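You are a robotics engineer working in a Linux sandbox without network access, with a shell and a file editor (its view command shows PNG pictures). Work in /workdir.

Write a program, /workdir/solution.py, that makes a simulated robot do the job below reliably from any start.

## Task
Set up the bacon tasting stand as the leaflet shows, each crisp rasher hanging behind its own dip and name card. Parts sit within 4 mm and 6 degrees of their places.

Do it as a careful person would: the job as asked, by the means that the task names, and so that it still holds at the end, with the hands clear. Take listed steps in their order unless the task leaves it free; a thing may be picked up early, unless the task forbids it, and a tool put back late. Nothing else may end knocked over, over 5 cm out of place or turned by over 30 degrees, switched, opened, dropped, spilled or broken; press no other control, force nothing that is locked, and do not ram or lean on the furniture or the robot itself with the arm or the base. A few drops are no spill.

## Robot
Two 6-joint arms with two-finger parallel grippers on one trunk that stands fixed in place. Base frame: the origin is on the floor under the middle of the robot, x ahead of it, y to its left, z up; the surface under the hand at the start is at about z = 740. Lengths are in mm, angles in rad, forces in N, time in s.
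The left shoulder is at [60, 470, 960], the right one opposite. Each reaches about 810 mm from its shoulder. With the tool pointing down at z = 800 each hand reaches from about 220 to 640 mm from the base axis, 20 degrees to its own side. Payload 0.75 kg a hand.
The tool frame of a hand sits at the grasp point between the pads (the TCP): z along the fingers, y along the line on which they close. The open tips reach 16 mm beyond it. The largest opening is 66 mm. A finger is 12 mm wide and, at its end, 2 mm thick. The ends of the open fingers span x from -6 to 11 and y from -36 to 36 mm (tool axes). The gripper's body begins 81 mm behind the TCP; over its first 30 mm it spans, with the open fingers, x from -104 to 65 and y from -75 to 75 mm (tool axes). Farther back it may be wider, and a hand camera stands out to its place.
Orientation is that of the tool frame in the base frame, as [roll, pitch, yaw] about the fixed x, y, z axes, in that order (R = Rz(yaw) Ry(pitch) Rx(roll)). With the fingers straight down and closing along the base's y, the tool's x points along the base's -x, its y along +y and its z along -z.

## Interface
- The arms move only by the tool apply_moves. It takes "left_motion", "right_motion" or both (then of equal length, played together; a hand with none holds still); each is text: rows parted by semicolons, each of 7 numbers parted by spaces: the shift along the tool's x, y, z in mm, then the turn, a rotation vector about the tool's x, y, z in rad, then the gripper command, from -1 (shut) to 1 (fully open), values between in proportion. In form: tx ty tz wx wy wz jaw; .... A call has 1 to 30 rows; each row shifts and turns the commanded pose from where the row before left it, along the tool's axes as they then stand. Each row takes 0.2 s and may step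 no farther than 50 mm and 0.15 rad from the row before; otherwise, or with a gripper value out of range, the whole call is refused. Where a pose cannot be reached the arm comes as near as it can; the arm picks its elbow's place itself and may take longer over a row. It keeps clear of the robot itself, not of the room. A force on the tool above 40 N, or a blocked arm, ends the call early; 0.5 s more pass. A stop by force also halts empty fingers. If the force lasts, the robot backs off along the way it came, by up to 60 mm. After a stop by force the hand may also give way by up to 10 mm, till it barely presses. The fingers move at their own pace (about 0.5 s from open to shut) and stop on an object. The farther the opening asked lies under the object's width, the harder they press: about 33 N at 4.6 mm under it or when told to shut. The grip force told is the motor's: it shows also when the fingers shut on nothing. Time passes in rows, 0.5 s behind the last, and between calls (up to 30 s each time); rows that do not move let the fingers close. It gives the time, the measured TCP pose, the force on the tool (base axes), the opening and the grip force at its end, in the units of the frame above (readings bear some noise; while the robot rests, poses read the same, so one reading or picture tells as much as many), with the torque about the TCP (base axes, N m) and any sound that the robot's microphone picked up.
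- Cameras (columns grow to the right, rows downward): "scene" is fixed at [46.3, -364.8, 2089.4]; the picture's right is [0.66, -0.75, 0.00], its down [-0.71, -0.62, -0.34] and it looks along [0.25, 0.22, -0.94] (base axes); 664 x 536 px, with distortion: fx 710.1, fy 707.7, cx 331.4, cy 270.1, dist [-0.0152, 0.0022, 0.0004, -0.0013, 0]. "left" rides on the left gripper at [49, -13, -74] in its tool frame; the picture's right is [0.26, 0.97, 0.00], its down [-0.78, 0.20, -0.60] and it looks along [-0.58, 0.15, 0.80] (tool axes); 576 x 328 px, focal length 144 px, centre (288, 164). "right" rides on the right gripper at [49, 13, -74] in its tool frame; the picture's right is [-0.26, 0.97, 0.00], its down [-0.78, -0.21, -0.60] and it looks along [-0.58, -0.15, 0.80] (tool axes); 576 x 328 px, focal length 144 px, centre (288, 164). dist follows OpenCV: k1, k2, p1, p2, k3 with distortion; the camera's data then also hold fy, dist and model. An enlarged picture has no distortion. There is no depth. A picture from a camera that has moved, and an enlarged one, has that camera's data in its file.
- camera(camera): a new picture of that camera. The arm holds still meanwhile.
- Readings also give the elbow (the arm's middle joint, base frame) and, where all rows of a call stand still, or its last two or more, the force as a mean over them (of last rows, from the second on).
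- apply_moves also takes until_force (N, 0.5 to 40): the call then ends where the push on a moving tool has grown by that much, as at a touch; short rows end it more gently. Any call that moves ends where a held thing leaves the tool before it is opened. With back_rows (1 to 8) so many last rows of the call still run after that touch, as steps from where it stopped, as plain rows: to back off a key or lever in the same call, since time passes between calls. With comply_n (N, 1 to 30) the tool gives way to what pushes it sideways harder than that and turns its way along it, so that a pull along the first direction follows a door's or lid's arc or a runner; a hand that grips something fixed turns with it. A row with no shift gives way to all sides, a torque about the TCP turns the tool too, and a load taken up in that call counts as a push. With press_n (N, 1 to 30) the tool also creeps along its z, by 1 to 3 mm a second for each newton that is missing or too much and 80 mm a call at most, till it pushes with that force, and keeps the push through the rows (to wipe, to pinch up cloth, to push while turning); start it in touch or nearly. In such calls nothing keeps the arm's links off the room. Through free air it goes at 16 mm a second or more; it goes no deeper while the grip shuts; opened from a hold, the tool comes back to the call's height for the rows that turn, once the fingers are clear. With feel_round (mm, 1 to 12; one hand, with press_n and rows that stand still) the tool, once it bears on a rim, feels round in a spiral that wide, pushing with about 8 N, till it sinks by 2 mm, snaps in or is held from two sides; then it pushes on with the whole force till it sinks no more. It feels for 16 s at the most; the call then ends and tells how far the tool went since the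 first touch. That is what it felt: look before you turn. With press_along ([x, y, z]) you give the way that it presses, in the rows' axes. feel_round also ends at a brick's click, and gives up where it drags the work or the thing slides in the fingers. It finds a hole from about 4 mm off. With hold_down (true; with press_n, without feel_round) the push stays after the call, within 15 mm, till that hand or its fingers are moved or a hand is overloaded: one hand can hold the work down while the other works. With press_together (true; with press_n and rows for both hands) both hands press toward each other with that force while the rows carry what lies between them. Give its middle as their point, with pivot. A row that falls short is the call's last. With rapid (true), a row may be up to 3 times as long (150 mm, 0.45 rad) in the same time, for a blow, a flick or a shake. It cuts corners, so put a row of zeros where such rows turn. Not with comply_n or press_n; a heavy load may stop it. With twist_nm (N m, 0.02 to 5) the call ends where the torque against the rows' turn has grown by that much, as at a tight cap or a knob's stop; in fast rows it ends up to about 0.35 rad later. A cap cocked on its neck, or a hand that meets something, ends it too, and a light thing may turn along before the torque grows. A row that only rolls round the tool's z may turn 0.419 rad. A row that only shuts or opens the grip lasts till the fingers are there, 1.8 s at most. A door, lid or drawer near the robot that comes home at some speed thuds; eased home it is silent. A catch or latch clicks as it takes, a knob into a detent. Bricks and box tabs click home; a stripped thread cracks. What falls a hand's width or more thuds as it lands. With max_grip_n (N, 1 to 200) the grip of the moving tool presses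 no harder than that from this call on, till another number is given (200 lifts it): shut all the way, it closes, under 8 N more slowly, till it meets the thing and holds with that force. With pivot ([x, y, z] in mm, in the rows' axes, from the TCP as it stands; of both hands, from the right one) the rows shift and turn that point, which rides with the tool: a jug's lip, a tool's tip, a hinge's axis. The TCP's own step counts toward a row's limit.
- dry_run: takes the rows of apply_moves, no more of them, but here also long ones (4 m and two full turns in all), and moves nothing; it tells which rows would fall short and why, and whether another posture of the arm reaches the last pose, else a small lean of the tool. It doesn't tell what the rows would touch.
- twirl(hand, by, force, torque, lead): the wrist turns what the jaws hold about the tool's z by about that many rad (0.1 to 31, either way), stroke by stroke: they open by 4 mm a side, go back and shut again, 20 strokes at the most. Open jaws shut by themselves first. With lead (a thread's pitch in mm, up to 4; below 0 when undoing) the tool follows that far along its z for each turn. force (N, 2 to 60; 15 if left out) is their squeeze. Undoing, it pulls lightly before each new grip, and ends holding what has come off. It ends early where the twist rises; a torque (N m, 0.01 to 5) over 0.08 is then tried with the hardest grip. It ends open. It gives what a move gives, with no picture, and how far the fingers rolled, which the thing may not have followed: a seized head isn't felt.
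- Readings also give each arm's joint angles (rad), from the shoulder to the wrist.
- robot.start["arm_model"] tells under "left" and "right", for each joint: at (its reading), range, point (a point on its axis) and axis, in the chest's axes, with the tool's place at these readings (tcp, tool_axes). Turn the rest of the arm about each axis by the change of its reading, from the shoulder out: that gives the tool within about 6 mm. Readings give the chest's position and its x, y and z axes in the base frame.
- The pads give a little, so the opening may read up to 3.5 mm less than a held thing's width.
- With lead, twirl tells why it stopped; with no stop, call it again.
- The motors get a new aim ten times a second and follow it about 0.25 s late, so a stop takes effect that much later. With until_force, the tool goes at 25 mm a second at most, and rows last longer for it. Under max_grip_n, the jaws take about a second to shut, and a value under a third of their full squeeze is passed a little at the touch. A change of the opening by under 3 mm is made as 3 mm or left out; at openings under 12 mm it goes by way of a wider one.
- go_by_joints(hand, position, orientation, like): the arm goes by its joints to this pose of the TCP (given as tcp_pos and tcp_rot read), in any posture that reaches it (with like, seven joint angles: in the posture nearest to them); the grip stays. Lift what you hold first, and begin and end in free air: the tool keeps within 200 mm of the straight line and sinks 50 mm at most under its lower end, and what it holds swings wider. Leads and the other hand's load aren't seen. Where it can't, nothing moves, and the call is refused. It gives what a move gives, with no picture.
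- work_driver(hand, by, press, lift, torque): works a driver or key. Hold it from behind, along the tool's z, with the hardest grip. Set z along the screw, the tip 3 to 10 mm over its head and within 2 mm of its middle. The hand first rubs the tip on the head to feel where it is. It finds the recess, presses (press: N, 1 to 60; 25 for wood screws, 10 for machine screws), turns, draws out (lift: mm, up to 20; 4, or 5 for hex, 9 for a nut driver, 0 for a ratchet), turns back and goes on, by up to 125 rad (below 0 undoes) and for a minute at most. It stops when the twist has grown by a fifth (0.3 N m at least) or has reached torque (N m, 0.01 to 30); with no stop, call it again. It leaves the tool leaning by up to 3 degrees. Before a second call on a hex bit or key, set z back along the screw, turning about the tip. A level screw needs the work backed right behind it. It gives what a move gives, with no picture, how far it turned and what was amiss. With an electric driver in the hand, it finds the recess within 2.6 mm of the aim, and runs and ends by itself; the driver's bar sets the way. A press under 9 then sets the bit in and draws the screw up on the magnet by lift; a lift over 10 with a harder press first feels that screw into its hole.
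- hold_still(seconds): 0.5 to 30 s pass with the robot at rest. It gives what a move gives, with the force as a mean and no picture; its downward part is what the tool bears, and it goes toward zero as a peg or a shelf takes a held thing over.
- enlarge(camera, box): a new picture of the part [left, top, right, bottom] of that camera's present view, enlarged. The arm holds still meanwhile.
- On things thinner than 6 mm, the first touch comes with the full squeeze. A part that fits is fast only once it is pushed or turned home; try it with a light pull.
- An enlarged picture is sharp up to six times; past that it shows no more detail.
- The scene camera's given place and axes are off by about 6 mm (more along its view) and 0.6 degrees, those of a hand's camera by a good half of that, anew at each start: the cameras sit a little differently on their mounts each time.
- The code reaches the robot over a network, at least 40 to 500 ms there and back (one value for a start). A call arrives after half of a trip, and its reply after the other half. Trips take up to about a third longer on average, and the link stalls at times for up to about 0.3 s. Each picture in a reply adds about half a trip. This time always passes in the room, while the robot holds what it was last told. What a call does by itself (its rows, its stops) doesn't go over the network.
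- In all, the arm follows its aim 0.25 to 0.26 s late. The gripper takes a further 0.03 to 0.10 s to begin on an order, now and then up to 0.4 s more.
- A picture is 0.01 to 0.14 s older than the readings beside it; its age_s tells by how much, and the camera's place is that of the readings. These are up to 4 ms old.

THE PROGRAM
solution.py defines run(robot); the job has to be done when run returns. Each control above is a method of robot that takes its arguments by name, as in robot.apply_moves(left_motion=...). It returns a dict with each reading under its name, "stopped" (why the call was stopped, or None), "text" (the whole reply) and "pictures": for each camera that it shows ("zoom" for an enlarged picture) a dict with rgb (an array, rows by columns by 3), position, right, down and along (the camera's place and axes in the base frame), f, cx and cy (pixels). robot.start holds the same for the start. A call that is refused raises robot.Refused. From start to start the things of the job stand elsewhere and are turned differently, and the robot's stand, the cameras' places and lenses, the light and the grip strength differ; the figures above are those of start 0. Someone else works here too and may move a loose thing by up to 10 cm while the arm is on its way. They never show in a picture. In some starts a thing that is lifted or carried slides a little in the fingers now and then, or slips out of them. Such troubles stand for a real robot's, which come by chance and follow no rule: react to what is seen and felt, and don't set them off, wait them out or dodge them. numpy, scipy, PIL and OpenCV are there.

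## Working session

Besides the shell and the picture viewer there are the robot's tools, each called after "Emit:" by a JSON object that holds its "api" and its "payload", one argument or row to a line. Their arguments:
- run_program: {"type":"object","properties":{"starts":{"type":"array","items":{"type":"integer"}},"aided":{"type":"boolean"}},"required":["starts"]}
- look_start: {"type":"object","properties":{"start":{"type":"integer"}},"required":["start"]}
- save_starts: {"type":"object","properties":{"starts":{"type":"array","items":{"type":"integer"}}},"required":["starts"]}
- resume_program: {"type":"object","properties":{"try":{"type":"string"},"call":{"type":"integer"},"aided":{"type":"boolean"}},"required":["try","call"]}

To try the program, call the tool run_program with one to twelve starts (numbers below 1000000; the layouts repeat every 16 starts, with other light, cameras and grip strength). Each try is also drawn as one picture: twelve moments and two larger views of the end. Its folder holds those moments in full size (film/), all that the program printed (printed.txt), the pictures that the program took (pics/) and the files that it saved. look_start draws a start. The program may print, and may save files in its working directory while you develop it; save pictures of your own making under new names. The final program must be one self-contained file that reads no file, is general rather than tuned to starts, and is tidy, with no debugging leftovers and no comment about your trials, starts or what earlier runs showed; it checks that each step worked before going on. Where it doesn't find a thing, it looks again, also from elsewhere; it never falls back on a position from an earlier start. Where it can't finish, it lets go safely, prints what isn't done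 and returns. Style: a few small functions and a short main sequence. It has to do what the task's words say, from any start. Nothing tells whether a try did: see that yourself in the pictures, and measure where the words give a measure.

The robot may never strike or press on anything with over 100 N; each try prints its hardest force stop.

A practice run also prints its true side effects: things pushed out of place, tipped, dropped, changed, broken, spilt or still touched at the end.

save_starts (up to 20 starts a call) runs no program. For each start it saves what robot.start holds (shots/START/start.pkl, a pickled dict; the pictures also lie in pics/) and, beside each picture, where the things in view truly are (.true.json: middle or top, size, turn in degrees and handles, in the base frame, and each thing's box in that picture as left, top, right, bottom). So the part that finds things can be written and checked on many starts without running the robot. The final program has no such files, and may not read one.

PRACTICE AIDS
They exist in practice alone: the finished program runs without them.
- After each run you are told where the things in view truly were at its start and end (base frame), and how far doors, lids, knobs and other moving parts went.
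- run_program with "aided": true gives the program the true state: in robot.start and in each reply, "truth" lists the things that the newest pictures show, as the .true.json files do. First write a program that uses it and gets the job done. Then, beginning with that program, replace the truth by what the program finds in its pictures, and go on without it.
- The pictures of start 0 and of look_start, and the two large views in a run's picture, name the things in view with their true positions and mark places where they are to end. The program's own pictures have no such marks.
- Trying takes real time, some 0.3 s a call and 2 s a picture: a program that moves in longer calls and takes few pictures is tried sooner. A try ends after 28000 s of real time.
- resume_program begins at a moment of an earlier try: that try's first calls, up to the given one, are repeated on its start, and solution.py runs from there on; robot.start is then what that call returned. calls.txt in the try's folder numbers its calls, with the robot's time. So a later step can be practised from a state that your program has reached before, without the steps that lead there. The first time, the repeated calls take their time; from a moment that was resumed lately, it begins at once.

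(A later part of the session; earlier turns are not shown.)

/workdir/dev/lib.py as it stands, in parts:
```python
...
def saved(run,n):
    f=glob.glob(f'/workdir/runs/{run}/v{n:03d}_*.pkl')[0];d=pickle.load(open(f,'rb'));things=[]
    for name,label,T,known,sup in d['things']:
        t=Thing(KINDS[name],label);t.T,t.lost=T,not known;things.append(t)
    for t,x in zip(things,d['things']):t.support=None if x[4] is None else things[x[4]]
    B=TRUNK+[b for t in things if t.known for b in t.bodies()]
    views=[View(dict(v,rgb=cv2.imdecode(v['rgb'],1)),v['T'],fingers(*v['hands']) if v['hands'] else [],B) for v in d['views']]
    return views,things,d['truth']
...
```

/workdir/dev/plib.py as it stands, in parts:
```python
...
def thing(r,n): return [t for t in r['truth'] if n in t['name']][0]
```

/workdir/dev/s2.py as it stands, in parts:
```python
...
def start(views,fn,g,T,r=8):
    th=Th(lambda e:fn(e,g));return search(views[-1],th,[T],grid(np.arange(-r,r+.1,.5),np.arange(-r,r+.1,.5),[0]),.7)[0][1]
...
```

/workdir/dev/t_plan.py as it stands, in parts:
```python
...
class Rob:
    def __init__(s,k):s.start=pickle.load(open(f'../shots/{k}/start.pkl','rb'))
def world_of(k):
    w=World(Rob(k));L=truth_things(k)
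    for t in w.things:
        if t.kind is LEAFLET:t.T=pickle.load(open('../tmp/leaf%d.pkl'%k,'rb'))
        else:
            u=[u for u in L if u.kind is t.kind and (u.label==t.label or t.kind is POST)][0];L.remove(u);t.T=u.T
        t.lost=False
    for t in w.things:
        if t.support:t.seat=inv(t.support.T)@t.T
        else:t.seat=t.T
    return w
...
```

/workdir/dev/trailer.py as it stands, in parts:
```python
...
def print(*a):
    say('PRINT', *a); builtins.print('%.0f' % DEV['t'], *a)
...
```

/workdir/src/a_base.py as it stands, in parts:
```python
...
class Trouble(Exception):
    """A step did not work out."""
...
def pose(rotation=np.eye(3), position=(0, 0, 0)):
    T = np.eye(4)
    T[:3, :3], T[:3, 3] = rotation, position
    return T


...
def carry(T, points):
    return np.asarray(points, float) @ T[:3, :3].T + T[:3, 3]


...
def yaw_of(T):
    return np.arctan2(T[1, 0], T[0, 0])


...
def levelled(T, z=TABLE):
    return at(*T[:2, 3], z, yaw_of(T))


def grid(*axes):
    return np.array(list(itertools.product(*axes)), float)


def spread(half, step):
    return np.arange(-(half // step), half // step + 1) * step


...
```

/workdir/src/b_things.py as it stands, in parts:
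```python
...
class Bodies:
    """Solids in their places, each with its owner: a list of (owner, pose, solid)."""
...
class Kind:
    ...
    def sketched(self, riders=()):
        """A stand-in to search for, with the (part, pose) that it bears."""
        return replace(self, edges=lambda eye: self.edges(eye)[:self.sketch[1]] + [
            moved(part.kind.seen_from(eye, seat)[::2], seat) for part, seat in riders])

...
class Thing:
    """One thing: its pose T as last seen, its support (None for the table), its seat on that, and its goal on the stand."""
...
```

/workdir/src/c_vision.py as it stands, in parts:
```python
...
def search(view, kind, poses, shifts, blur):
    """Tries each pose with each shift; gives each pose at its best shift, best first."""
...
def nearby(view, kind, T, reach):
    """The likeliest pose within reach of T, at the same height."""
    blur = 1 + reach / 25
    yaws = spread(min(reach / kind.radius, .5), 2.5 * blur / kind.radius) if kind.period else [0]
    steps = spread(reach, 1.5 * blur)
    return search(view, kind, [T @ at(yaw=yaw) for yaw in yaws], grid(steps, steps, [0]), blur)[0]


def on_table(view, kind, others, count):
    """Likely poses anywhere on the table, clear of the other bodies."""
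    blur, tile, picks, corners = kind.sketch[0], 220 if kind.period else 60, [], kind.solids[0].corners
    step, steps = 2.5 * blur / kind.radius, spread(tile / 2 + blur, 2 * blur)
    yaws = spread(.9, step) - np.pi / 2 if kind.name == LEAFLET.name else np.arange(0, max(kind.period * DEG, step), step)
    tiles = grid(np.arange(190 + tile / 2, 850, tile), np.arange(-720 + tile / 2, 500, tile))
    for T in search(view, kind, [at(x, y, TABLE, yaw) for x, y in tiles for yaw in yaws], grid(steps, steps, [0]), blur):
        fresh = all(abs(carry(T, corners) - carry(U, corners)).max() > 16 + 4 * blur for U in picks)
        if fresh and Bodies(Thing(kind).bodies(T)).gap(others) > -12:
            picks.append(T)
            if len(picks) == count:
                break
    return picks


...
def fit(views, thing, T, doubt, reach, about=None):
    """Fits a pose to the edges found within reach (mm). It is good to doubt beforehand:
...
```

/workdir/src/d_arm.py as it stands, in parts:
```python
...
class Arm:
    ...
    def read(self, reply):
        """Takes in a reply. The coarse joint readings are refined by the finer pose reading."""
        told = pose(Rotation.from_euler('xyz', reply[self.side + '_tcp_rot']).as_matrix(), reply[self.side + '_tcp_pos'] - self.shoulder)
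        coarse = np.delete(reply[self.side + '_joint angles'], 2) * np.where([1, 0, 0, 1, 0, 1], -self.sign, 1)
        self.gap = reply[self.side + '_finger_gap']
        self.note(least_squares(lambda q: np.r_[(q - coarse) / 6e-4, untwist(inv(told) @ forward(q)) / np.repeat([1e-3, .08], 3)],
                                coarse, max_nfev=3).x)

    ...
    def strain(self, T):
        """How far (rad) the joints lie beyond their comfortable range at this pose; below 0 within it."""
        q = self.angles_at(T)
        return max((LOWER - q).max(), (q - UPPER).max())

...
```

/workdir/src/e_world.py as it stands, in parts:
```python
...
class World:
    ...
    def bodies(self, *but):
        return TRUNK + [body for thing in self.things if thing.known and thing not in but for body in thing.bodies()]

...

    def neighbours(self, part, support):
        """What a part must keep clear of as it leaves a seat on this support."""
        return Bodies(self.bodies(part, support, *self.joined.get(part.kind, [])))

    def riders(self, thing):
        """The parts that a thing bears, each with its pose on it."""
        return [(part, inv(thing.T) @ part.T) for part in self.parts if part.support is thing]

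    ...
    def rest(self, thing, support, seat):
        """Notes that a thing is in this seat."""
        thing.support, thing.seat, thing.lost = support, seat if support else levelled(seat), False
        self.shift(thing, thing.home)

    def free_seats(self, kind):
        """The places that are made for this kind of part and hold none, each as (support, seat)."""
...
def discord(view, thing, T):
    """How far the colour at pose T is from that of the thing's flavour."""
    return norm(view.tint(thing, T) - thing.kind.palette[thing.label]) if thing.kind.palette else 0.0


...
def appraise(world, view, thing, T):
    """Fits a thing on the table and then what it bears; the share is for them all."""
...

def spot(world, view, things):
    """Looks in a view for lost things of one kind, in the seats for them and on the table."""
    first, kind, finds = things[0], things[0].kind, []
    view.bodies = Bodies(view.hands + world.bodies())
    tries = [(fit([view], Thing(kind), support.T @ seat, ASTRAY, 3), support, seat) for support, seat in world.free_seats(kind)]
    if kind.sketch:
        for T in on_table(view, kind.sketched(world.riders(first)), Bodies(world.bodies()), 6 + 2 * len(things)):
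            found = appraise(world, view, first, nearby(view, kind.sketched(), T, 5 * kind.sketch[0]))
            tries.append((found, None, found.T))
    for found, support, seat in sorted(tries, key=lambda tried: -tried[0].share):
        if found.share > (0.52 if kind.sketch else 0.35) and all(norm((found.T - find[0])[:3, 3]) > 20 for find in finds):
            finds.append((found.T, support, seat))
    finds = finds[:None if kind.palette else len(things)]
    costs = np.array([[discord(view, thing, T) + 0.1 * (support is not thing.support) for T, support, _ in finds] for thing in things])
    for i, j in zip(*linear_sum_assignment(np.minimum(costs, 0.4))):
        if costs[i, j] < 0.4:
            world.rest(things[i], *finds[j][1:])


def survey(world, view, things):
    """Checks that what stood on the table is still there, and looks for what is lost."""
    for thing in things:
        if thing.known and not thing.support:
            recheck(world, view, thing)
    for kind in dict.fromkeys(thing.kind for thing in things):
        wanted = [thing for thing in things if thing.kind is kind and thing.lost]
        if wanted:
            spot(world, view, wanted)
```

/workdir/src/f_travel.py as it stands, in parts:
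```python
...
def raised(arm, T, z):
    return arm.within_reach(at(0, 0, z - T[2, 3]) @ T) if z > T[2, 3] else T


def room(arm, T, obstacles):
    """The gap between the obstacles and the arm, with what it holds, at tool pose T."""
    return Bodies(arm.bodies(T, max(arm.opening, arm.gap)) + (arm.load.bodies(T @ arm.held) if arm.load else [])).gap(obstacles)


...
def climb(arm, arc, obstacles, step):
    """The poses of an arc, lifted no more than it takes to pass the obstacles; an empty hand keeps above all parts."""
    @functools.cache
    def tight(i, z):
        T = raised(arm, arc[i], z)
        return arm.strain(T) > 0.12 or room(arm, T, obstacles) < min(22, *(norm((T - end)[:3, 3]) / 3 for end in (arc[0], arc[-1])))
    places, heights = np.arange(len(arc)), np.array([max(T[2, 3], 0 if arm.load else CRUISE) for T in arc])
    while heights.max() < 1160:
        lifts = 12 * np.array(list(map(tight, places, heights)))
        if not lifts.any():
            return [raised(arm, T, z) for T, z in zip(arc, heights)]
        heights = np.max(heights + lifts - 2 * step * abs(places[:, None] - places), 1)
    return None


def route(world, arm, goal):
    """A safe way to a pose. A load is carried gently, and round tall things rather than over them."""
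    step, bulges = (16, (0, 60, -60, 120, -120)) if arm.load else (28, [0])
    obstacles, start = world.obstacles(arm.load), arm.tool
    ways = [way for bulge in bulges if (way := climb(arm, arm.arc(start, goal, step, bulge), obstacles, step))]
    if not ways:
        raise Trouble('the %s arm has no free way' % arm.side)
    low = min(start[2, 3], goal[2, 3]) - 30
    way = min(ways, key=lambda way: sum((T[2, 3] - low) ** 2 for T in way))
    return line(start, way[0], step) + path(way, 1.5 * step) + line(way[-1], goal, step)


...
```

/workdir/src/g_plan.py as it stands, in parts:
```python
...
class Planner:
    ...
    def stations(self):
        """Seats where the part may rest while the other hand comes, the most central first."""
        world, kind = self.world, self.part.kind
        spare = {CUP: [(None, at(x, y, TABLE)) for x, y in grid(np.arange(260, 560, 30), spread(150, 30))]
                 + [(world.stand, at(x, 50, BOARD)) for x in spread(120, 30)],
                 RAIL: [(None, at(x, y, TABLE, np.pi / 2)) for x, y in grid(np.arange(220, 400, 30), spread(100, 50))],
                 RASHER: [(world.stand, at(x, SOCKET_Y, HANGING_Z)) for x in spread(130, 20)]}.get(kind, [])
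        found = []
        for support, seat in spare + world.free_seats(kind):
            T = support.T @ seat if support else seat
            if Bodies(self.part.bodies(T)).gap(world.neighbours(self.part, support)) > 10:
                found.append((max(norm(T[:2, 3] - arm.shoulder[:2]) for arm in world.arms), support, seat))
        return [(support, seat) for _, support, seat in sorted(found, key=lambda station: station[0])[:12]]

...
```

View /workdir/tmp/a.png

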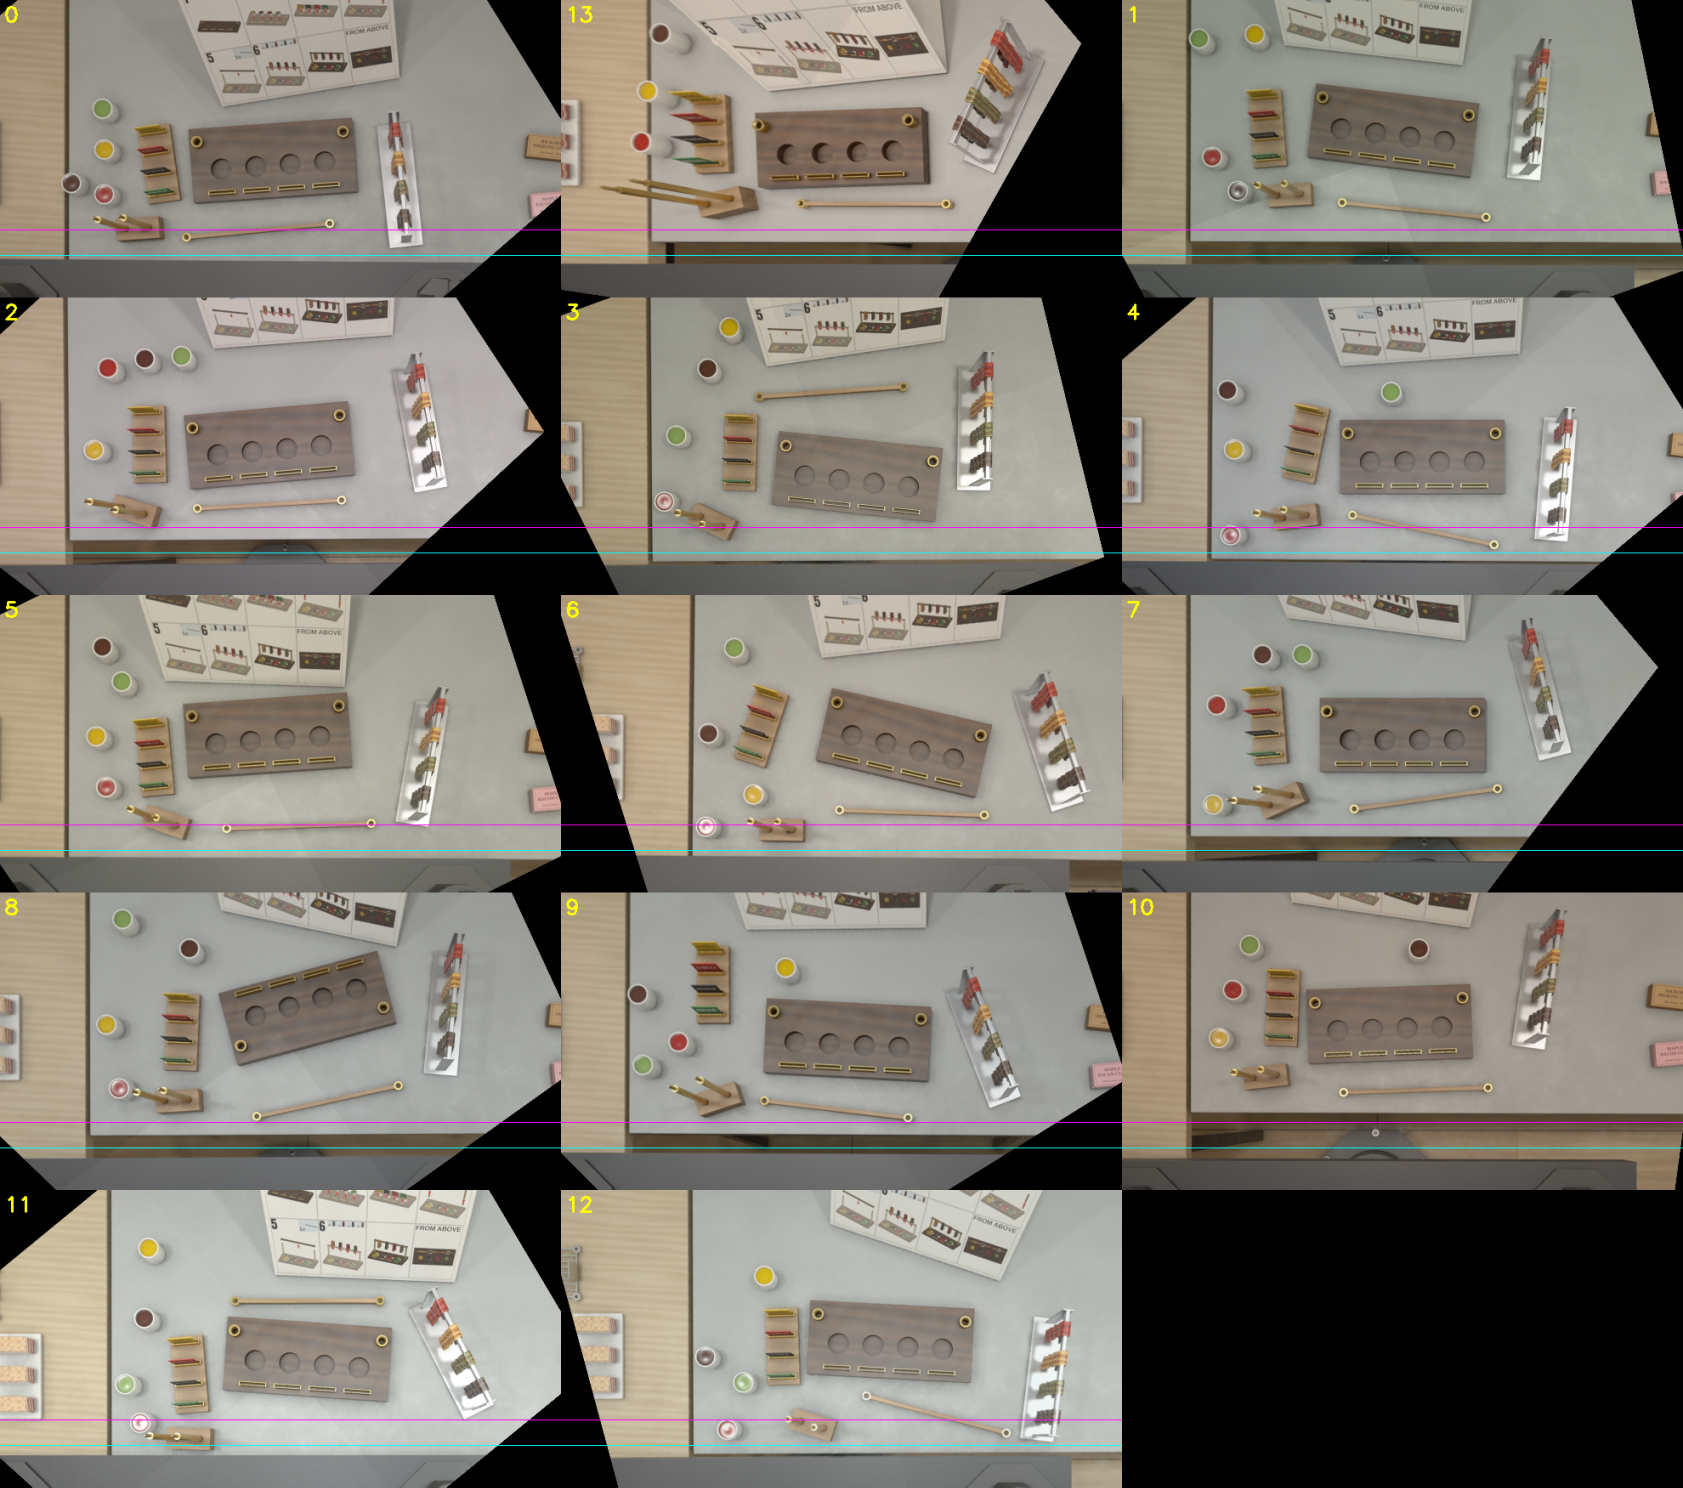

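```bash
cd /workdir && cat > dev/ed.py <<'E'
def sub(f,a,b):
    f='/workdir/src/'+f if '/' not in f else f
    s=open(f).read(); assert s.count(a)==1,(f,a,s.count(a)); open(f,'w').write(s.replace(a,b))
def swap(f,a,b,new):
    f='/workdir/src/'+f
    s=open(f).read(); i=s.index(a); j=s.index(b,i) if b else len(s); open(f,'w').write(s[:i]+new+s[j:])
E
cd dev && python - <<'E'
from ed import *
sub('e_world.py','''    def neighbours(self, part, support):''','''    def front(self):
        """How near the robot the table surely reaches, going by what stands on it."""
        return min(carry(thing.T, thing.kind.corners)[:, 0].min() for thing in self.things if thing.known and not thing.support)

    def neighbours(self, part, support):''')
sub('g_plan.py','''            if Bodies(self.part.bodies(T)).gap(world.neighbours(self.part, support)) > 10:''',
'''            if T[0, 3] > world.front() + 20 and Bodies(self.part.bodies(T)).gap(world.neighbours(self.part, support)) > 10:''')
sub('f_travel.py','''    ways = [way for bulge in bulges if (way := climb(arm, arm.arc(start, goal, step, bulge), obstacles, step))]
    if not ways:
        raise Trouble('the %s arm has no free way' % arm.side)
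    low = min(start[2, 3], goal[2, 3]) - 30
    way = min(ways, key=lambda way: sum((T[2, 3] - low) ** 2 for T in way))
''','''    ways = [way for bulge in bulges if (way := climb(arm, arm.arc(start, goal, step, bulge), obstacles, step))]
    if not ways:
        raise Trouble('the %s arm has no free way' % arm.side)
    low, edge = min(start[2, 3], goal[2, 3]) - 30, world.front() + 10
    way = min(ways, key=lambda way: sum((T[2, 3] - low + 100 * (T[0, 3] < edge)) ** 2 for T in way))
''')
sub('f_travel.py','"""A safe way to a pose. A load is carried gently, and round tall things rather than over them."""','"""A safe way to a pose. A load is carried gently, over the table, and round tall things rather than over them."""')
sub('t_plan.py'.join(['/workdir/dev/','']),'''def world_of(k):
''','''def world_of(k):
    if k>=13:
        w=World(Rob(0));_,things,truth=saved({13:'022_start13',14:'025_start14',15:'025_start15'}[k],2)
        for t,u in zip(w.things,things):
            t.T,t.lost,t.support=u.T,u.lost,u.support and w.things[things.index(u.support)]
        for t in w.things:t.seat=inv(t.support.T)@t.T if t.support else t.T
        return w
''')
E
(python t_plan.py 0 1 2 3 4 5 6 7 > ../tmp/r1.txt &  python t_plan.py 8 9 10 11 12 13 14 15 > ../tmp/r2.txt; wait); cat ../tmp/r1.txt ../tmp/r2.txt
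```

```text
0 15s  |he L0(0+1) R0(1+0) |ch L36(2+3) |pe L20(1+1) |ma L0(0+0) ## |he R40(3+2) |ch L28(1+2) |pe L15(1+1) |ma L0(0+0) ## |se R40(1+1) |fi L10(0+0) ## | R15~4~0(3+1) ## |ma R28(3+5) |pe R15(1+3) |ch R15(1+1) |he R0(0+1) ##
1 15s  |he L28(1+1) R0(0+0) |ch L43(2+3) |pe L36(2+2) |ma L36(2+2) ## |he L28(1+1) R0(1+0) |ch L40(2+3) |pe L28(1+1) |ma L0(1+1) ## |se R25(1+1) |fi L25(1+1) ## | R38(3+2) ## |ma R39~5~8(5+8) |pe R39(4+2) |ch R28(1+2) |he R15(1+1) ##
2 12s  |ch L36(2+3) |he L36(2+1) R10(0+0) |pe L28(1+2) |ma L0(0+0) ## |he L0(0+0) R15(1+1) |ch L35(2+2) |pe L15(1+1) |ma L0(1+0) ## |se R40(2+1) |fi L10(0+0) ## | R15(1+2) ## |ma R28~0~15(2+9) |pe R15~0~8(1+6) |ch R28(2+2) |he R0(0+2) ##
3 18s  |he L0(0+0) R0(1+0) |ch L36(2+3) |pe L28(1+2) |ma L43(3+2) ## |he R40(2+2) |ch L40(2+2) |pe L15(1+1) |ma L0(1+0) ## |se R40(1+1) |fi L10(0+0) ## | R38(4+2) ## |ma R15(1+2) |pe R0(0+1) |ch R0(0+1) |he R0(0+1) ##
4 7s  |ch L20(2+1) R0(0+0) |pe L36(2+2) |ma L10(0+1) |he R36(2+2) ## |he R40(2+2) |ch L40(2+3) |pe L28(1+1) |ma L15(1+1) ## |se R25(1+1) |fi L10(0+1) ## | R0~8~0(4+0) ## |ma R15(1+4) |pe R0(0+2) |ch R0(0+1) |he R0(0+1) ##
5 19s  |he L0(1+0) R0(0+0) |ch L36(2+3) |pe L20(1+2) |ma L10(0+0) ## |he R40(3+2) |ch L40(2+2) |pe L15(1+1) |ma L0(0+0) ## |se R25(1+1) |fi L10(0+0) ## | R35~4~0(4+2) ## |ma R39~5~8(5+7) |pe R39(4+3) |ch R28(3+2) |he R15(1+1) ##
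6 33s  |he L36(2+2) R0(0+0) |ch L0(1+0) R0(0+0) |pe L0(0+0) R0(0+0) |ma R36(2+2) ## |he R35(2+2) |ch R40(3+2) |pe R40(2+2) |ma R40~4~0(5+2) ## |se R10(0+0) |fi R10(0+1) ## | R0(1+0) ## |ma R15(1+2) |pe R0(1+1) |ch R0(1+1) |he R0(1+1) ##
7 24s  |ch L0(0+0) R10(1+0) |he L36(3+2) R0(1+0) |ma L10(1+1) |pe L28(1+2) ## |he L0(0+1) R15(1+1) |ch L40(2+3) |pe L28(1+1) |ma L0(1+1) ## |se R40(1+1) |fi L10(0+1) ## | R15(2+1) ## |ma R28~0~8(1+7) |pe R28(3+3) |ch R15(1+2) |he R0(1+1) ##
8 25s  |ma L0(0+0) R0(0+0) |ch L0(0+0) R10(0+0) |he L36(3+2) |pe L36(3+2) R0(0+0) ## |ma L40(2+3) R35~8~2(6+4) |pe R40~0~2(3+4) |ch L0(0+0) R40~0~2(3+4) |he L40(2+3) ## |fi L10(0+1) R10(0+0) |se R25(1+1) ## | R0(1+1) ## |he R15(1+2) |ch R0(1+1) |pe R0(0+1) |ma R0(0+1) ##
9 18s  |he L10(1+1) R10(1+0) |pe L36(2+2) |ch L10(0+1) R10(1+0) |ma L36(4+1) ## |he L0(1+1) R0(1+0) |ch L40(2+3) |ma L35~4~0(5+2) |pe L28(1+1) ## |se R40(1+1) |fi L25(1+1) ## | R0(1+2) ## |ma R28(3+4) |pe R15(1+3) |ch R15(1+1) |he R0(1+1) ##
10 11s  |he L36(1+1) R10(1+0) |ch L43(2+3) |ma L10(0+0) |pe R36(2+1) ## |he L35(2+1) R0(1+0) |ch L40(2+2) |pe L15(1+1) |ma L15(3+1) ## |se R50(2+2) |fi L10(0+0) ## | R35(2+2) ## |ma R39~0~15(3+9) |pe R39(4+4) |ch R28(1+3) |he R15(1+2) ##
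11 22s  |he L0(0+0) R0(0+0) |ch L0(1+0) R0(0+0) |ma L20(2+1) |pe L36(2+2) ## |he R40(2+2) |ch R40(2+2) |pe R28(2+2) |ma L0(0+1) ## |se R25(1+1) |fi L25(1+1) ## | R0(2+0) ## |ma R28(2+2) |pe R0(1+1) |ch R0(1+1) |he R0(1+1) ##
12 14s  |he R20(2+1) |ch L0(1+0) R10(1+0) |pe L0(0+0) R10(1+0) |ma L36(2+2) ## |he R15(1+1) |ch R35(2+2) |pe R15(1+1) |ma L35(2+1) ## |se R10(1+0) |fi R10(0+1) ## | R0(1+0) ## |ma R15(1+2) |pe R0(0+1) |ch R0(0+1) |he R0(1+1) ##
13 30s  | NO herb |ch L0(0+0) R0(1+0) |pe L36(2+2) |ma L10(0+1) | NO herb | NO herb | NO herb | NO herb | NO herb ## |he L0(0+0) R0(1+0) |ch L40(2+3) |pe L28(1+1) |ma L0(1+0) ## |se L10(0+0) R40(1+1) |fi L10(0+0) ## | R15(2+1) ## |ma R39(3+3) |ch R15(1+1) |pe R28(2+2) |he R0(1+1) ##
14 15s  |he L20(1+1) R0(0+0) |ch L36(2+1) R0(0+0) |pe L43(3+3) |ma R36(3+2) ## |he R35(1+2) |ch R40(3+2) |pe L35(2+2) |ma L15(2+1) ## |se L25(1+1) R25(1+1) |fi R25(1+1) ## | R0~4~0(2+0) ## |ma R28(2+2) |ch R15(1+1) |pe R15(1+1) |he R0(0+1) ##
15 19s  |he L28(2+2) R0(0+0) |ch L0(0+1) R0(0+0) |pe L0(0+1) R0(0+0) |ma L43(2+3) ## |he R35(1+2) |ch R28(2+2) |pe R15(1+1) |ma L35(2+2) ## |se R10(1+0) |fi R10(0+0) ## | R0(1+1) ## |ma R15(1+3) |pe R0(0+2) |ch R0(0+1) |he R0(0+1) ##
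```

```bash
cd /workdir/dev && grep -n "SURVEY\|PRINT\|TAKE\|PUT\|herb cup" ../runs/022_start13/dev.txt | cut -c1-200 | head -50; cat ../runs/022_start13/printed.txt | tail -5
```

```text
1:  20.6 #8 SURVEY v001_survey lost ['the herb cup'] 
29: 228.5 #96 SURVEY v002_survey lost ['the herb cup'] 
35: 244.1 #98 SURVEY v003_survey lost ['the herb cup']
36: 257.9 #101 SURVEY v004_survey lost ['the herb cup']
37: 273.5 #105 SURVEY v005_survey lost [] 
38:      the herb cup est-true [ 7.2 -2.8 -0.4] yaw 0.0 tilt 0
39: 273.5 #105 TAKE the second post left corner 0 tilt 10 lean 0 slope 0.0 cost 0.0 at [318.1 174.7 743.1] on the post block cpu 80
47: 288.4 #112 PUT the second post left corner 0 tilt 10 lean 0 slope 0.0 cost 0.7 at [494.7  54.  749.9] on the stand
65: 313.4 #127 TAKE the second post right corner 0 tilt 40 lean 0 slope 0.0 cost 1.0 at [497.1  52.2 748.1] on the stand cpu 81
74: 354.2 #139 PUT the second post right corner 0 tilt 40 lean 0 slope 0.0 cost 1.3 at [ 506.5 -281.2  749.6] on the stand
90: 376.7 #152 TAKE the second post right corner 0 tilt 10 lean 0 slope 0.0 cost 0.0 at [ 514.8 -283.4  751.2] on the stand cpu 82
95: 381.6 #155 TAKE the first post left corner 0 tilt 10 lean 0 slope 0.0 cost 0.1 at [331.1 121.8 744. ] on the post block cpu 83
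103: 413.0 #165 PUT the first post left corner 0 tilt 10 lean 0 slope 0.0 cost 0.8 at [494.9  54.5 750. ] on the stand
121: 438.5 #180 TAKE the first post left corner 0 tilt 25 lean 0 slope 0.0 cost 0.5 at [497.5  51.5 747.6] on the stand cpu 84
129: 452.3 #187 PUT the first post left corner 0 tilt 25 lean 0 slope 0.0 cost 0.5 at [494.5  54.  750.4] on the stand
145: 473.7 #200 TAKE the first post left corner 0 tilt 25 lean 0 slope 0.0 cost 0.5 at [497.5  51.7 748.1] on the stand cpu 85
155: 490.2 #209 PUT the first post left corner 0 tilt 25 lean 0 slope 0.0 cost 0.5 at [494.6  54.  750.5] on the stand
173: 515.2 #224 TAKE the rail right corner 0 tilt 15 lean 0 slope 0.0 cost 1.6 at [ 323.3 -186.7  740.6] on None cpu 86
181: 553.4 #236 PUT the rail right corner 0 tilt 15 lean 0 slope 0.0 cost 1.0 at [ 500.9 -114.1  900.3] on the stand
197: 573.3 #249 TAKE the maple rasher right corner 0 tilt 39 lean 0 slope 0.0 cost 3.4 at [ 575.7 -493.3  853.6] on the rack cpu 89
206: 596.8 #257 PUT the maple rasher right corner 0 tilt 39 lean 0 slope 0.4 cost 3.7 at [495.1   6.5 910.6] on the rail
228: 624.9 #272 TAKE the chilli rasher right corner 0 tilt 15 lean 0 slope 0.0 cost 1.5 at [ 630.9 -521.1  856.6] on the rack cpu 90
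237: 648.8 #281 PUT the chilli rasher right corner 0 tilt 15 lean 0 slope 0.0 cost 1.7 at [ 502.4 -152.8  902.4] on the rail
273: 697.0 #306 TAKE the chilli rasher right corner 0 tilt 28 lean 0 slope 0.0 cost 2.3 at [ 507.  -150.6  904.5] on the rail cpu 92
278: 700.8 #309 PRINT the rail is not where it was
279: 713.1 #315 SURVEY v036_survey lost [] 
284:      the herb cup est-true [ 7.2 -2.8 -0.4] yaw 0.0 tilt 0 
286: 713.1 #315 TAKE the pepper rasher right corner 0 tilt 28 lean 0 slope 0.0 cost 2.2 at [ 460.4 -443.4  854.7] on the rack cpu 108
295: 750.7 #323 PUT the pepper rasher right corner 0 tilt 28 lean 0 slope 0.0 cost 2.4 at [500.9 -73.9 912.3] on the rail
315: 775.0 #336 TAKE the herb rasher right corner 0 tilt 0 lean 0 slope 0.0 cost 1.0 at [ 517.1 -468.8  856.9] on the rack cpu 110
323: 797.0 #344 PUT the herb rasher right corner 0 tilt 0 lean 0 slope 0.0 cost 1.2 at [ 503.4 -233.1  910.6] on the rail
344: 823.7 #358 PRINT no hand can bring the herb rasher to its place
345: 835.7 #364 SURVEY v045_survey lost [] 
350:      the herb cup est-true [ 7.2 -2.8 -0.4] yaw 0.0 tilt 0 
352: 835.7 #364 TAKE the chilli rasher right corner 0 tilt 15 lean 0 slope 0.0 cost 2.0 at [ 495.2 -151.3  909.3] on the rail cpu 112
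363: 861.7 #372 PUT the chilli rasher right corner 0 tilt 15 lean 0 slope 0.0 cost 1.7 at [ 493.8 -153.3  911.2] on the rail
382: 878.8 #383 PRINT no hand can bring the chilli rasher to its place
383: 878.8 #383 PRINT enough of rasher
384: 891.7 #389 PRINT not done: the maple cup, the pepper cup, the chilli cup, the herb cup, the maple card, the pepper card, the chilli card, the herb card, the rail, the maple rasher, the pepper ras
701 the rail is not where it was
824 no hand can bring the herb rasher to its place
879 no hand can bring the chilli rasher to its place
879 enough of rasher
892 not done: the maple cup, the pepper cup, the chilli cup, the herb cup, the maple card, the pepper card, the chilli card, the herb card, the rail, the maple rasher, the pepper rasher, the chilli rasher, the herb rasher
```

```bash
cd /workdir/dev && sed -i "s/15:'025_start15'}\[k\],2)/15:'025_start15'}[k],5 if k==13 else 2)/" t_plan.py && python - <<'E'
from ed import *
swap('e_world.py','def spot(','def survey(','''def spot(world, view, things):
    """Looks in a view for lost things of one kind: in the seats for them, on the table and, for a cup, on the board."""
    first, kind, finds = things[0], things[0].kind, []
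    view.bodies = Bodies(view.hands + world.bodies())
    tries = [(fit([view], Thing(kind), support.T @ seat, ASTRAY, 3), support, seat) for support, seat in world.free_seats(kind)]
    for support, level, tiles in world.surfaces(kind):
        for T in scan(view, kind.sketched(world.riders(first)), tiles, Bodies(world.bodies()), 6 + 2 * len(things)):
            found = appraise(world, view, first, nearby(view, kind.sketched(), T, 5 * kind.sketch[0]))
            tries.append((found, support, levelled(inv(support.T) @ found.T if support else found.T, level)))
    for found, support, seat in sorted(tries, key=lambda tried: -tried[0].share):
        if found.share > (0.52 if kind.sketch else 0.35) and all(norm((found.T - find[0])[:2, 3]) > 20 for find in finds):
            finds.append((found.T, support, seat))
    finds = finds[:None if kind.palette else len(things)]
    costs = np.array([[unlikeness(view, thing, T) + 0.1 * (support is not thing.support) for T, support, _ in finds] for thing in things])
    for i, j in zip(*linear_sum_assignment(costs)):
        if costs[i, j] < 2:
            world.rest(things[i], *finds[j][1:])


''')
E
grep -n "def on_table" -A14 ../src/c_vision.py >/dev/null; (python t_route.py 1 1 4 10 13 > ../tmp/r1.txt &  python t_route.py 1 7 9 14 15 > ../tmp/r2.txt; wait); cat ../tmp/r1.txt ../tmp/r2.txt | sed 's/  */ /g; s/\[ /[/g; s/\.//g'
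```

```text
1 he cup l [692 363] [350 -90] n 44 cpu 09 room 11 18 h [28 28 48 64 64 43 40 44 63 65 65 53 53 53 53 53 29]
1 he cup r [350 -90] [462 -197] n 21 cpu 03 room 9 25 h [29 44 56 57 35]
1 ch cup l [423 333] [472 -117] n 35 cpu 07 room 12 12 h [29 32 67 78 79 80 59 45 61 49 54 47 48 36]
1 pe cup l [345 274] [482 -38] n 38 cpu 09 room 14 15 h [29 38 73 91 102 91 62 53 59 68 45 47 36]
1 ma cup l [702 236] [492 42] n 25 cpu 05 room 9 16 h [29 52 54 34 32 54 59 59 45]
4 ch cup l [237 286] [410 -28] n 58 cpu 07 room 12 18 h [29 37 75 112 150 186 198 168 133 100 79 80 54 63 58 35]
4 ch cup r [410 -28] [410 -188] n 13 cpu 01 room 15 24 h [37 43 49 38 37]
4 pe cup l [567 295] [410 -108] n 38 cpu 02 room 14 19 h [29 29 30 30 41 53 32 33 35 58 54 47 44 36]
4 ma cup l [432 279] [410 -28] n 25 cpu 02 room 13 18 h [29 30 50 79 80 81 81 59 44 36]
4 he cup r [566 -77] [410 -268] n 24 cpu 01 room 14 17 h [29 31 45 46 47 71 46 36]
10 he cup l [663 250] [475 -29] n 29 cpu 02 room 14 20 h [29 38 42 31 31 32 33 46 47 46 36]
10 he cup r [475 -29] [480 -189] n 12 cpu 01 room 15 27 h [36 36 48 42 37]
10 ch cup l [561 288] [477 -109] n 41 cpu 03 room 14 18 h [29 35 72 85 78 78 46 43 44 33 41 46 47 47 36]
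10 ma cup l [452 319] [472 51] n 23 cpu 03 room 9 20 h [29 30 62 87 80 81 83 53 36]
10 pe cup r [656 -136] [475 -29] n 17 cpu 01 room 14 22 h [29 30 55 44 46 35]
13 ch cup l [457 319] [320 30] n 37 cpu 05 room 6 16 h [28 28 56 87 88 88 81 61 64 64 57 64 52 74 36]
13 ch cup r [320 30] [440 -156] n 25 cpu 02 room 7 24 h [29 46 55 56 58 46 36]
13 he cup l [696 134] [437 -76] n 44 cpu 06 room 14 20 h [28 42 79 116 148 117 81 55 79 93 129 119 108 73 48 36]
13 he cup r [437 -76] [443 -236] n 14 cpu 01 room 4 25 h [37 50 73 73 47]
13 pe cup l [701 276] [437 -76] n 38 cpu 05 room 14 18 h [28 29 30 34 67 80 67 50 69 58 59 47 36]
13 ma cup l [572 305] [434 4] n 28 cpu 04 room 10 13 h [28 39 76 78 79 80 51 58 59 46 36]
7 ch cup l [530 313] [320 60] n 35 cpu 08 room 14 17 h [29 46 84 89 89 89 60 62 65 62 53 53 46 29]
7 ch cup r [320 60] [455 -144] n 20 cpu 03 room 12 21 h [28 35 55 56 57 59 35]
7 he cup l [645 119] [455 -64] n 21 cpu 02 room 14 19 h [28 30 35 48 45 46 46 36]
7 he cup r [455 -64] [455 -224] n 14 cpu 01 room 4 25 h [37 50 73 73 46]
7 ma cup l [304 321] [455 16] n 33 cpu 05 room 14 14 h [29 54 91 114 114 115 101 80 51 46 49 36]
7 pe cup l [645 209] [455 -64] n 29 cpu 03 room 14 18 h [28 29 30 31 32 45 46 47 47 36]
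9 he cup l [382 345] [442 4] n 27 cpu 02 room 12 22 h [29 38 66 67 68 50 41 45 47 36]
9 he cup r [442 4] [430 -235] n 17 cpu 01 room 15 27 h [37 37 49 49 49 45 37]
9 pe cup l [543 357] [438 -75] n 36 cpu 03 room 14 14 h [29 29 42 78 79 80 80 50 55 58 59 47 36]
9 ch cup l [435 265] [442 4] n 19 cpu 02 room 14 20 h [28 30 50 52 45 46 36]
9 ch cup r [442 4] [434 -155] n 15 cpu 01 room 2 23 h [37 60 73 68 42]
9 ma cup l [605 22] [442 4] n 19 cpu 01 room 14 22 h [29 31 45 46 40 36]
14 he cup l [542 227] [419 -48] n 27 cpu 03 room 9 15 h [29 30 55 79 80 81 82 59 43]
14 he cup r [419 -48] [425 -288] n 17 cpu 02 room 15 27 h [37 38 49 49 49 49 37]
14 ch cup l [702 227] [419 -48] n 34 cpu 04 room 11 16 h [29 39 66 66 62 34 47 75 82 59 59 52 36]
14 ch cup r [419 -48] [423 -208] n 12 cpu 01 room 15 27 h [37 37 49 42 37]
14 pe cup l [674 139] [421 -128] n 28 cpu 03 room 14 20 h [29 29 42 56 68 68 66 46 47 36 36]
14 ma cup r [584 -9] [419 -48] n 21 cpu 02 room 12 20 h [29 38 56 62 44 34]
15 he cup l [622 120] [260 -120] n 37 cpu 07 room 11 20 h [29 29 31 41 48 80 89 65 65 53 53 53 40 29]
15 he cup r [260 -120] [482 -368] n 29 cpu 03 room 14 22 h [29 30 54 55 55 56 45 46 47 47 36]
15 ch cup l [344 175] [260 -60] n 25 cpu 04 room 11 14 h [29 30 56 89 89 99 101 101 81 42]
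15 ch cup r [260 -60] [467 -289] n 27 cpu 02 room 8 22 h [29 30 42 43 45 57 58 49 36]
15 pe cup l [423 138] [260 -60] n 24 cpu 04 room 13 14 h [29 40 77 89 89 101 101 101 65]
15 pe cup r [260 -60] [452 -210] n 23 cpu 02 room 8 22 h [29 31 43 44 57 59 48 36]
15 ma cup l [509 133] [438 -132] n 30 cpu 02 room 9 22 h [28 29 42 51 48 44 69 58 59 36]
```

```bash
cd /workdir/dev && python - <<'E'
from ed import *
swap('e_world.py','def spot(','def survey(','''def candidates(world, view, first, count):
    """Where a thing like this one may be, as (fit, support, seat): in a seat for it, on the table or, if a cup, on the board."""
    kind, loose = first.kind, []
    seated = [(fit([view], Thing(kind), support.T @ seat, ASTRAY, 3), support, seat) for support, seat in world.free_seats(kind)]
    surfaces = [(None, TABLE, (190, 850), (-720, 500))] * bool(kind.sketch) + [(world.stand, BOARD, (-150, 150), (-90, 90))] * (kind is CUP)
    for support, level, *spans in surfaces:
        frame = support.T if support else np.eye(4)
        for T in scan(view, kind.sketched(world.riders(first)), frame @ at(z=level), spans, Bodies(world.bodies()), count):
            found = appraise(world, view, first, nearby(view, kind.sketched(), T, 5 * kind.sketch[0]))
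            loose.append((found, support, levelled(inv(frame) @ found.T, level)))
    return seated + sorted(loose, key=lambda candidate: -candidate[0].share)


def unlikeness(view, thing, found, support, seat):
    """How badly a candidate suits a thing, by its edges, its colour and its support; 9 if not at all."""
    if thing.kind is CARD:
        found = fit([view], thing, support.T @ seat, ASTRAY, 3)
    off = discord(view, thing, found.T)
    return off - 0.6 * found.share + 0.1 * (support is not thing.support) if off < 0.35 else 9


def spot(world, view, things):
    """Looks in a view for lost things of one kind."""
    view.bodies, finds = Bodies(view.hands + world.bodies()), []
    for found, *place in candidates(world, view, things[0], 6 + 2 * len(things)):
        if found.share > (0.52 if things[0].kind.sketch else 0.35) and all(norm((found.T - find[0].T)[:2, 3]) > 20 for find in finds):
            finds.append((found, *place))
    costs = np.array([[unlikeness(view, thing, *find) for find in finds] for thing in things])
    for i, j in zip(*linear_sum_assignment(np.minimum(costs, 0.2))):
        if costs[i, j] < 0.2:
            world.rest(things[i], *finds[j][1:])


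''')
swap('c_vision.py','def on_table(','        fresh = all','''def scan(view, kind, surface, spans, others, count):
    """Likely poses anywhere within these spans of a surface's x and y, clear of the other bodies."""
    blur, tile, picks, corners = kind.sketch[0], 220 if kind.period else 60, [], kind.solids[0].corners
    step, steps = 2.5 * blur / kind.radius, spread(tile / 2 + blur, 2 * blur)
    yaws = spread(.9, step) - np.pi / 2 if kind.name == LEAFLET.name else np.arange(0, max(kind.period * DEG, step), step)
    tiles = grid(*[np.arange(low + tile / 2, high, tile) for low, high in spans])
    for T in search(view, kind, [surface @ at(x, y, 0, yaw) for x, y in tiles for yaw in yaws], grid(steps, steps, [0]), blur):
''')
sub('f_travel.py','''    @functools.cache
    def tight(i, z):
        T = raised(arm, arc[i], z)
        return arm.strain(T) > 0.12 or room(arm, T, obstacles) < min(22, *(norm((T - end)[:3, 3]) / 3 for end in (arc[0], arc[-1])))
''','''    ends = [(T, room(arm, T, obstacles)) for T in (arc[0], arc[-1])]

    @functools.cache
    def tight(i, z):
        T = raised(arm, arc[i], z)
        margin = min(22, *(0.7 * gap + norm((T - end)[:3, 3]) / 3 for end, gap in ends))
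        return arm.strain(T) > 0.12 or room(arm, T, obstacles) < margin
''')
E
cat > t_spot.py <<'E'
from t_plan import *
import sys
NAME={CUP:dict(maple='mustard cup',pepper='barbecue sauce cup',chilli='ketchup cup',herb='herb dip cup'),CARD:{f:f+' name card' for f in COLUMNS},RASHER:{f:'crisp %s rasher'%f for f in COLUMNS},STAND:{'':'walnut tasting stand'},RAIL:{'':'bacon rail'}}
files=sorted(glob.glob('/workdir/runs/02[2-5]_*/v001_survey.pkl'))
for f in files[int(sys.argv[1])::2]:
    run=f.split('/')[-2];views,things,truth=saved(run,1);v=views[0];w=World(Rob(0));v.bodies=Bodies(w.bodies());t0=time.time();survey(w,v,w.things);msg=''
    for t,u in zip(w.things,things):
        if not t.known:msg+=' MISSING %s'%t;continue
        if t.kind in NAME:
            c=[x for x in truth if x['name']==NAME[t.kind][t.label]]
            if c and norm(t.T[:2,3]-c[0]['centre'][:2])>28:msg+=' WRONG %s %.0f'%(t,norm(t.T[:2,3]-c[0]['centre'][:2]))
        if norm((t.T-u.T)[:3,3])>3:msg+=' differs %s %.0f'%(t,norm((t.T-u.T)[:3,3]))
    print(run,'%.0fs'%(time.time()-t0),msg,flush=True)
E
(python t_spot.py 0 > ../tmp/r1.txt &  python t_spot.py 1 > ../tmp/r2.txt; wait); cat ../tmp/r1.txt ../tmp/r2.txt
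```

```text
022_start0 36s  differs the maple rasher 3 differs the pepper rasher 3 differs the chilli rasher 3 differs the herb rasher 3
022_start10 37s  differs the stand 5 differs the leaflet 4 differs the card holder 3 differs the maple card 3 differs the pepper card 3 differs the chilli card 3 differs the rail 3
022_start13 44s  differs the stand 4 differs the leaflet 7 differs the card holder 5 differs the post block 3 differs the rack 9 MISSING the herb cup differs the maple card 6 differs the pepper card 5 differs the chilli card 5 differs the herb card 5 differs the second post 4 differs the maple rasher 9 differs the pepper rasher 8 differs the chilli rasher 9 differs the herb rasher 8
022_start3 46s  differs the stand 3 differs the leaflet 3
022_start5 47s  differs the stand 7 differs the leaflet 8
022_start7 45s  differs the stand 5 differs the leaflet 4 differs the card holder 4 differs the post block 3 MISSING the rack differs the maple card 4 differs the pepper card 4 differs the chilli card 4 differs the herb card 4 differs the first post 3 differs the second post 4 MISSING the maple rasher MISSING the pepper rasher MISSING the chilli rasher MISSING the herb rasher
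023_start2 36s 
024_start8 47s  differs the maple cup 929 differs the pepper cup 992 differs the chilli cup 854 differs the herb cup 1064 differs the pepper card 48 differs the chilli card 48 differs the rail 828 differs the maple rasher 124 differs the pepper rasher 62 differs the chilli rasher 62 differs the herb rasher 124
025_start15 48s 
025_start8 34s 
022_start1 43s  differs the maple card 4 differs the chilli rasher 3
022_start11 41s  differs the stand 8 differs the card holder 5 differs the post block 3 differs the maple card 6 differs the pepper card 5 differs the chilli card 6 differs the herb card 5 differs the first post 3 differs the second post 3 differs the maple rasher 3 differs the chilli rasher 3
022_start2 42s  differs the stand 5 differs the leaflet 4 differs the card holder 6 differs the rack 4 differs the maple card 7 differs the pepper card 6 differs the chilli card 6 differs the herb card 5 differs the maple rasher 4 differs the pepper rasher 3 differs the chilli rasher 5 differs the herb rasher 4
022_start4 46s  differs the stand 6 differs the leaflet 5 differs the card holder 4 differs the rack 4 differs the maple card 5 differs the pepper card 4 differs the chilli card 5 differs the herb card 4 differs the rail 3 differs the maple rasher 4 differs the pepper rasher 3 differs the chilli rasher 5 differs the herb rasher 4
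022_start6 44s  differs the stand 3 differs the rail 3 differs the maple rasher 4 differs the chilli rasher 4
022_start8 40s  differs the stand 4 differs the rail 4
023_start8 50s 
025_start14 48s 
025_start2 38s  differs the maple card 229
```

```bash
cd /workdir/dev && grep "SURVEY" ../runs/022_start7/dev.txt | head -5 | cut -c1-200; cat > k6.py <<'E'
from t_plan import *
views,things,truth=saved('022_start7',1);v=views[0];w=World(Rob(0))
for t,u in zip(w.things[:4],things):w.rest(t,None,u.T)
rack=w.things[4];v.bodies=Bodies(w.bodies())
print(things[4].T[:3,3],things[4].lost)
for f,s,seat in candidates(w,v,rack,8):print(f.share,f.T[:3,3],yaw_of(f.T)/DEG)
print(appraise(w,v,rack,things[4].T).share)
E
python k6.py
```

```text
  20.6 #8 SURVEY v001_survey lost [] 
 259.7 #96 SURVEY v002_survey lost [] 
 329.4 #125 SURVEY v006_survey lost ['the second post'] 
 338.7 #127 SURVEY v007_survey lost ['the second post']
 352.1 #130 SURVEY v008_survey lost ['the second post']
[ 562.66 -414.11  735.81] False
0.4323232323232323 [ 562.68 -414.12  735.73] 14.308589350925118
0.1995926107669345 [335.99 169.51 740.34] 19.684153795641965
0.1749295421374555 [425.38 201.16 738.96] 13.90452205621545
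0.15861391694725027 [412.61 150.6  741.86] 41.25190807674938
0.14839089789520823 [438.12 215.97 739.45] 42.94295843150431
0.12527782664790055 [271.02  92.5  740.44] 71.56876141193972
0.11961469633693296 [555.72 151.29 738.92] 123.00083295297908
0.11325571895424837 [277.96  54.39 739.08] 66.5055340187266
0.5171717171717172
```

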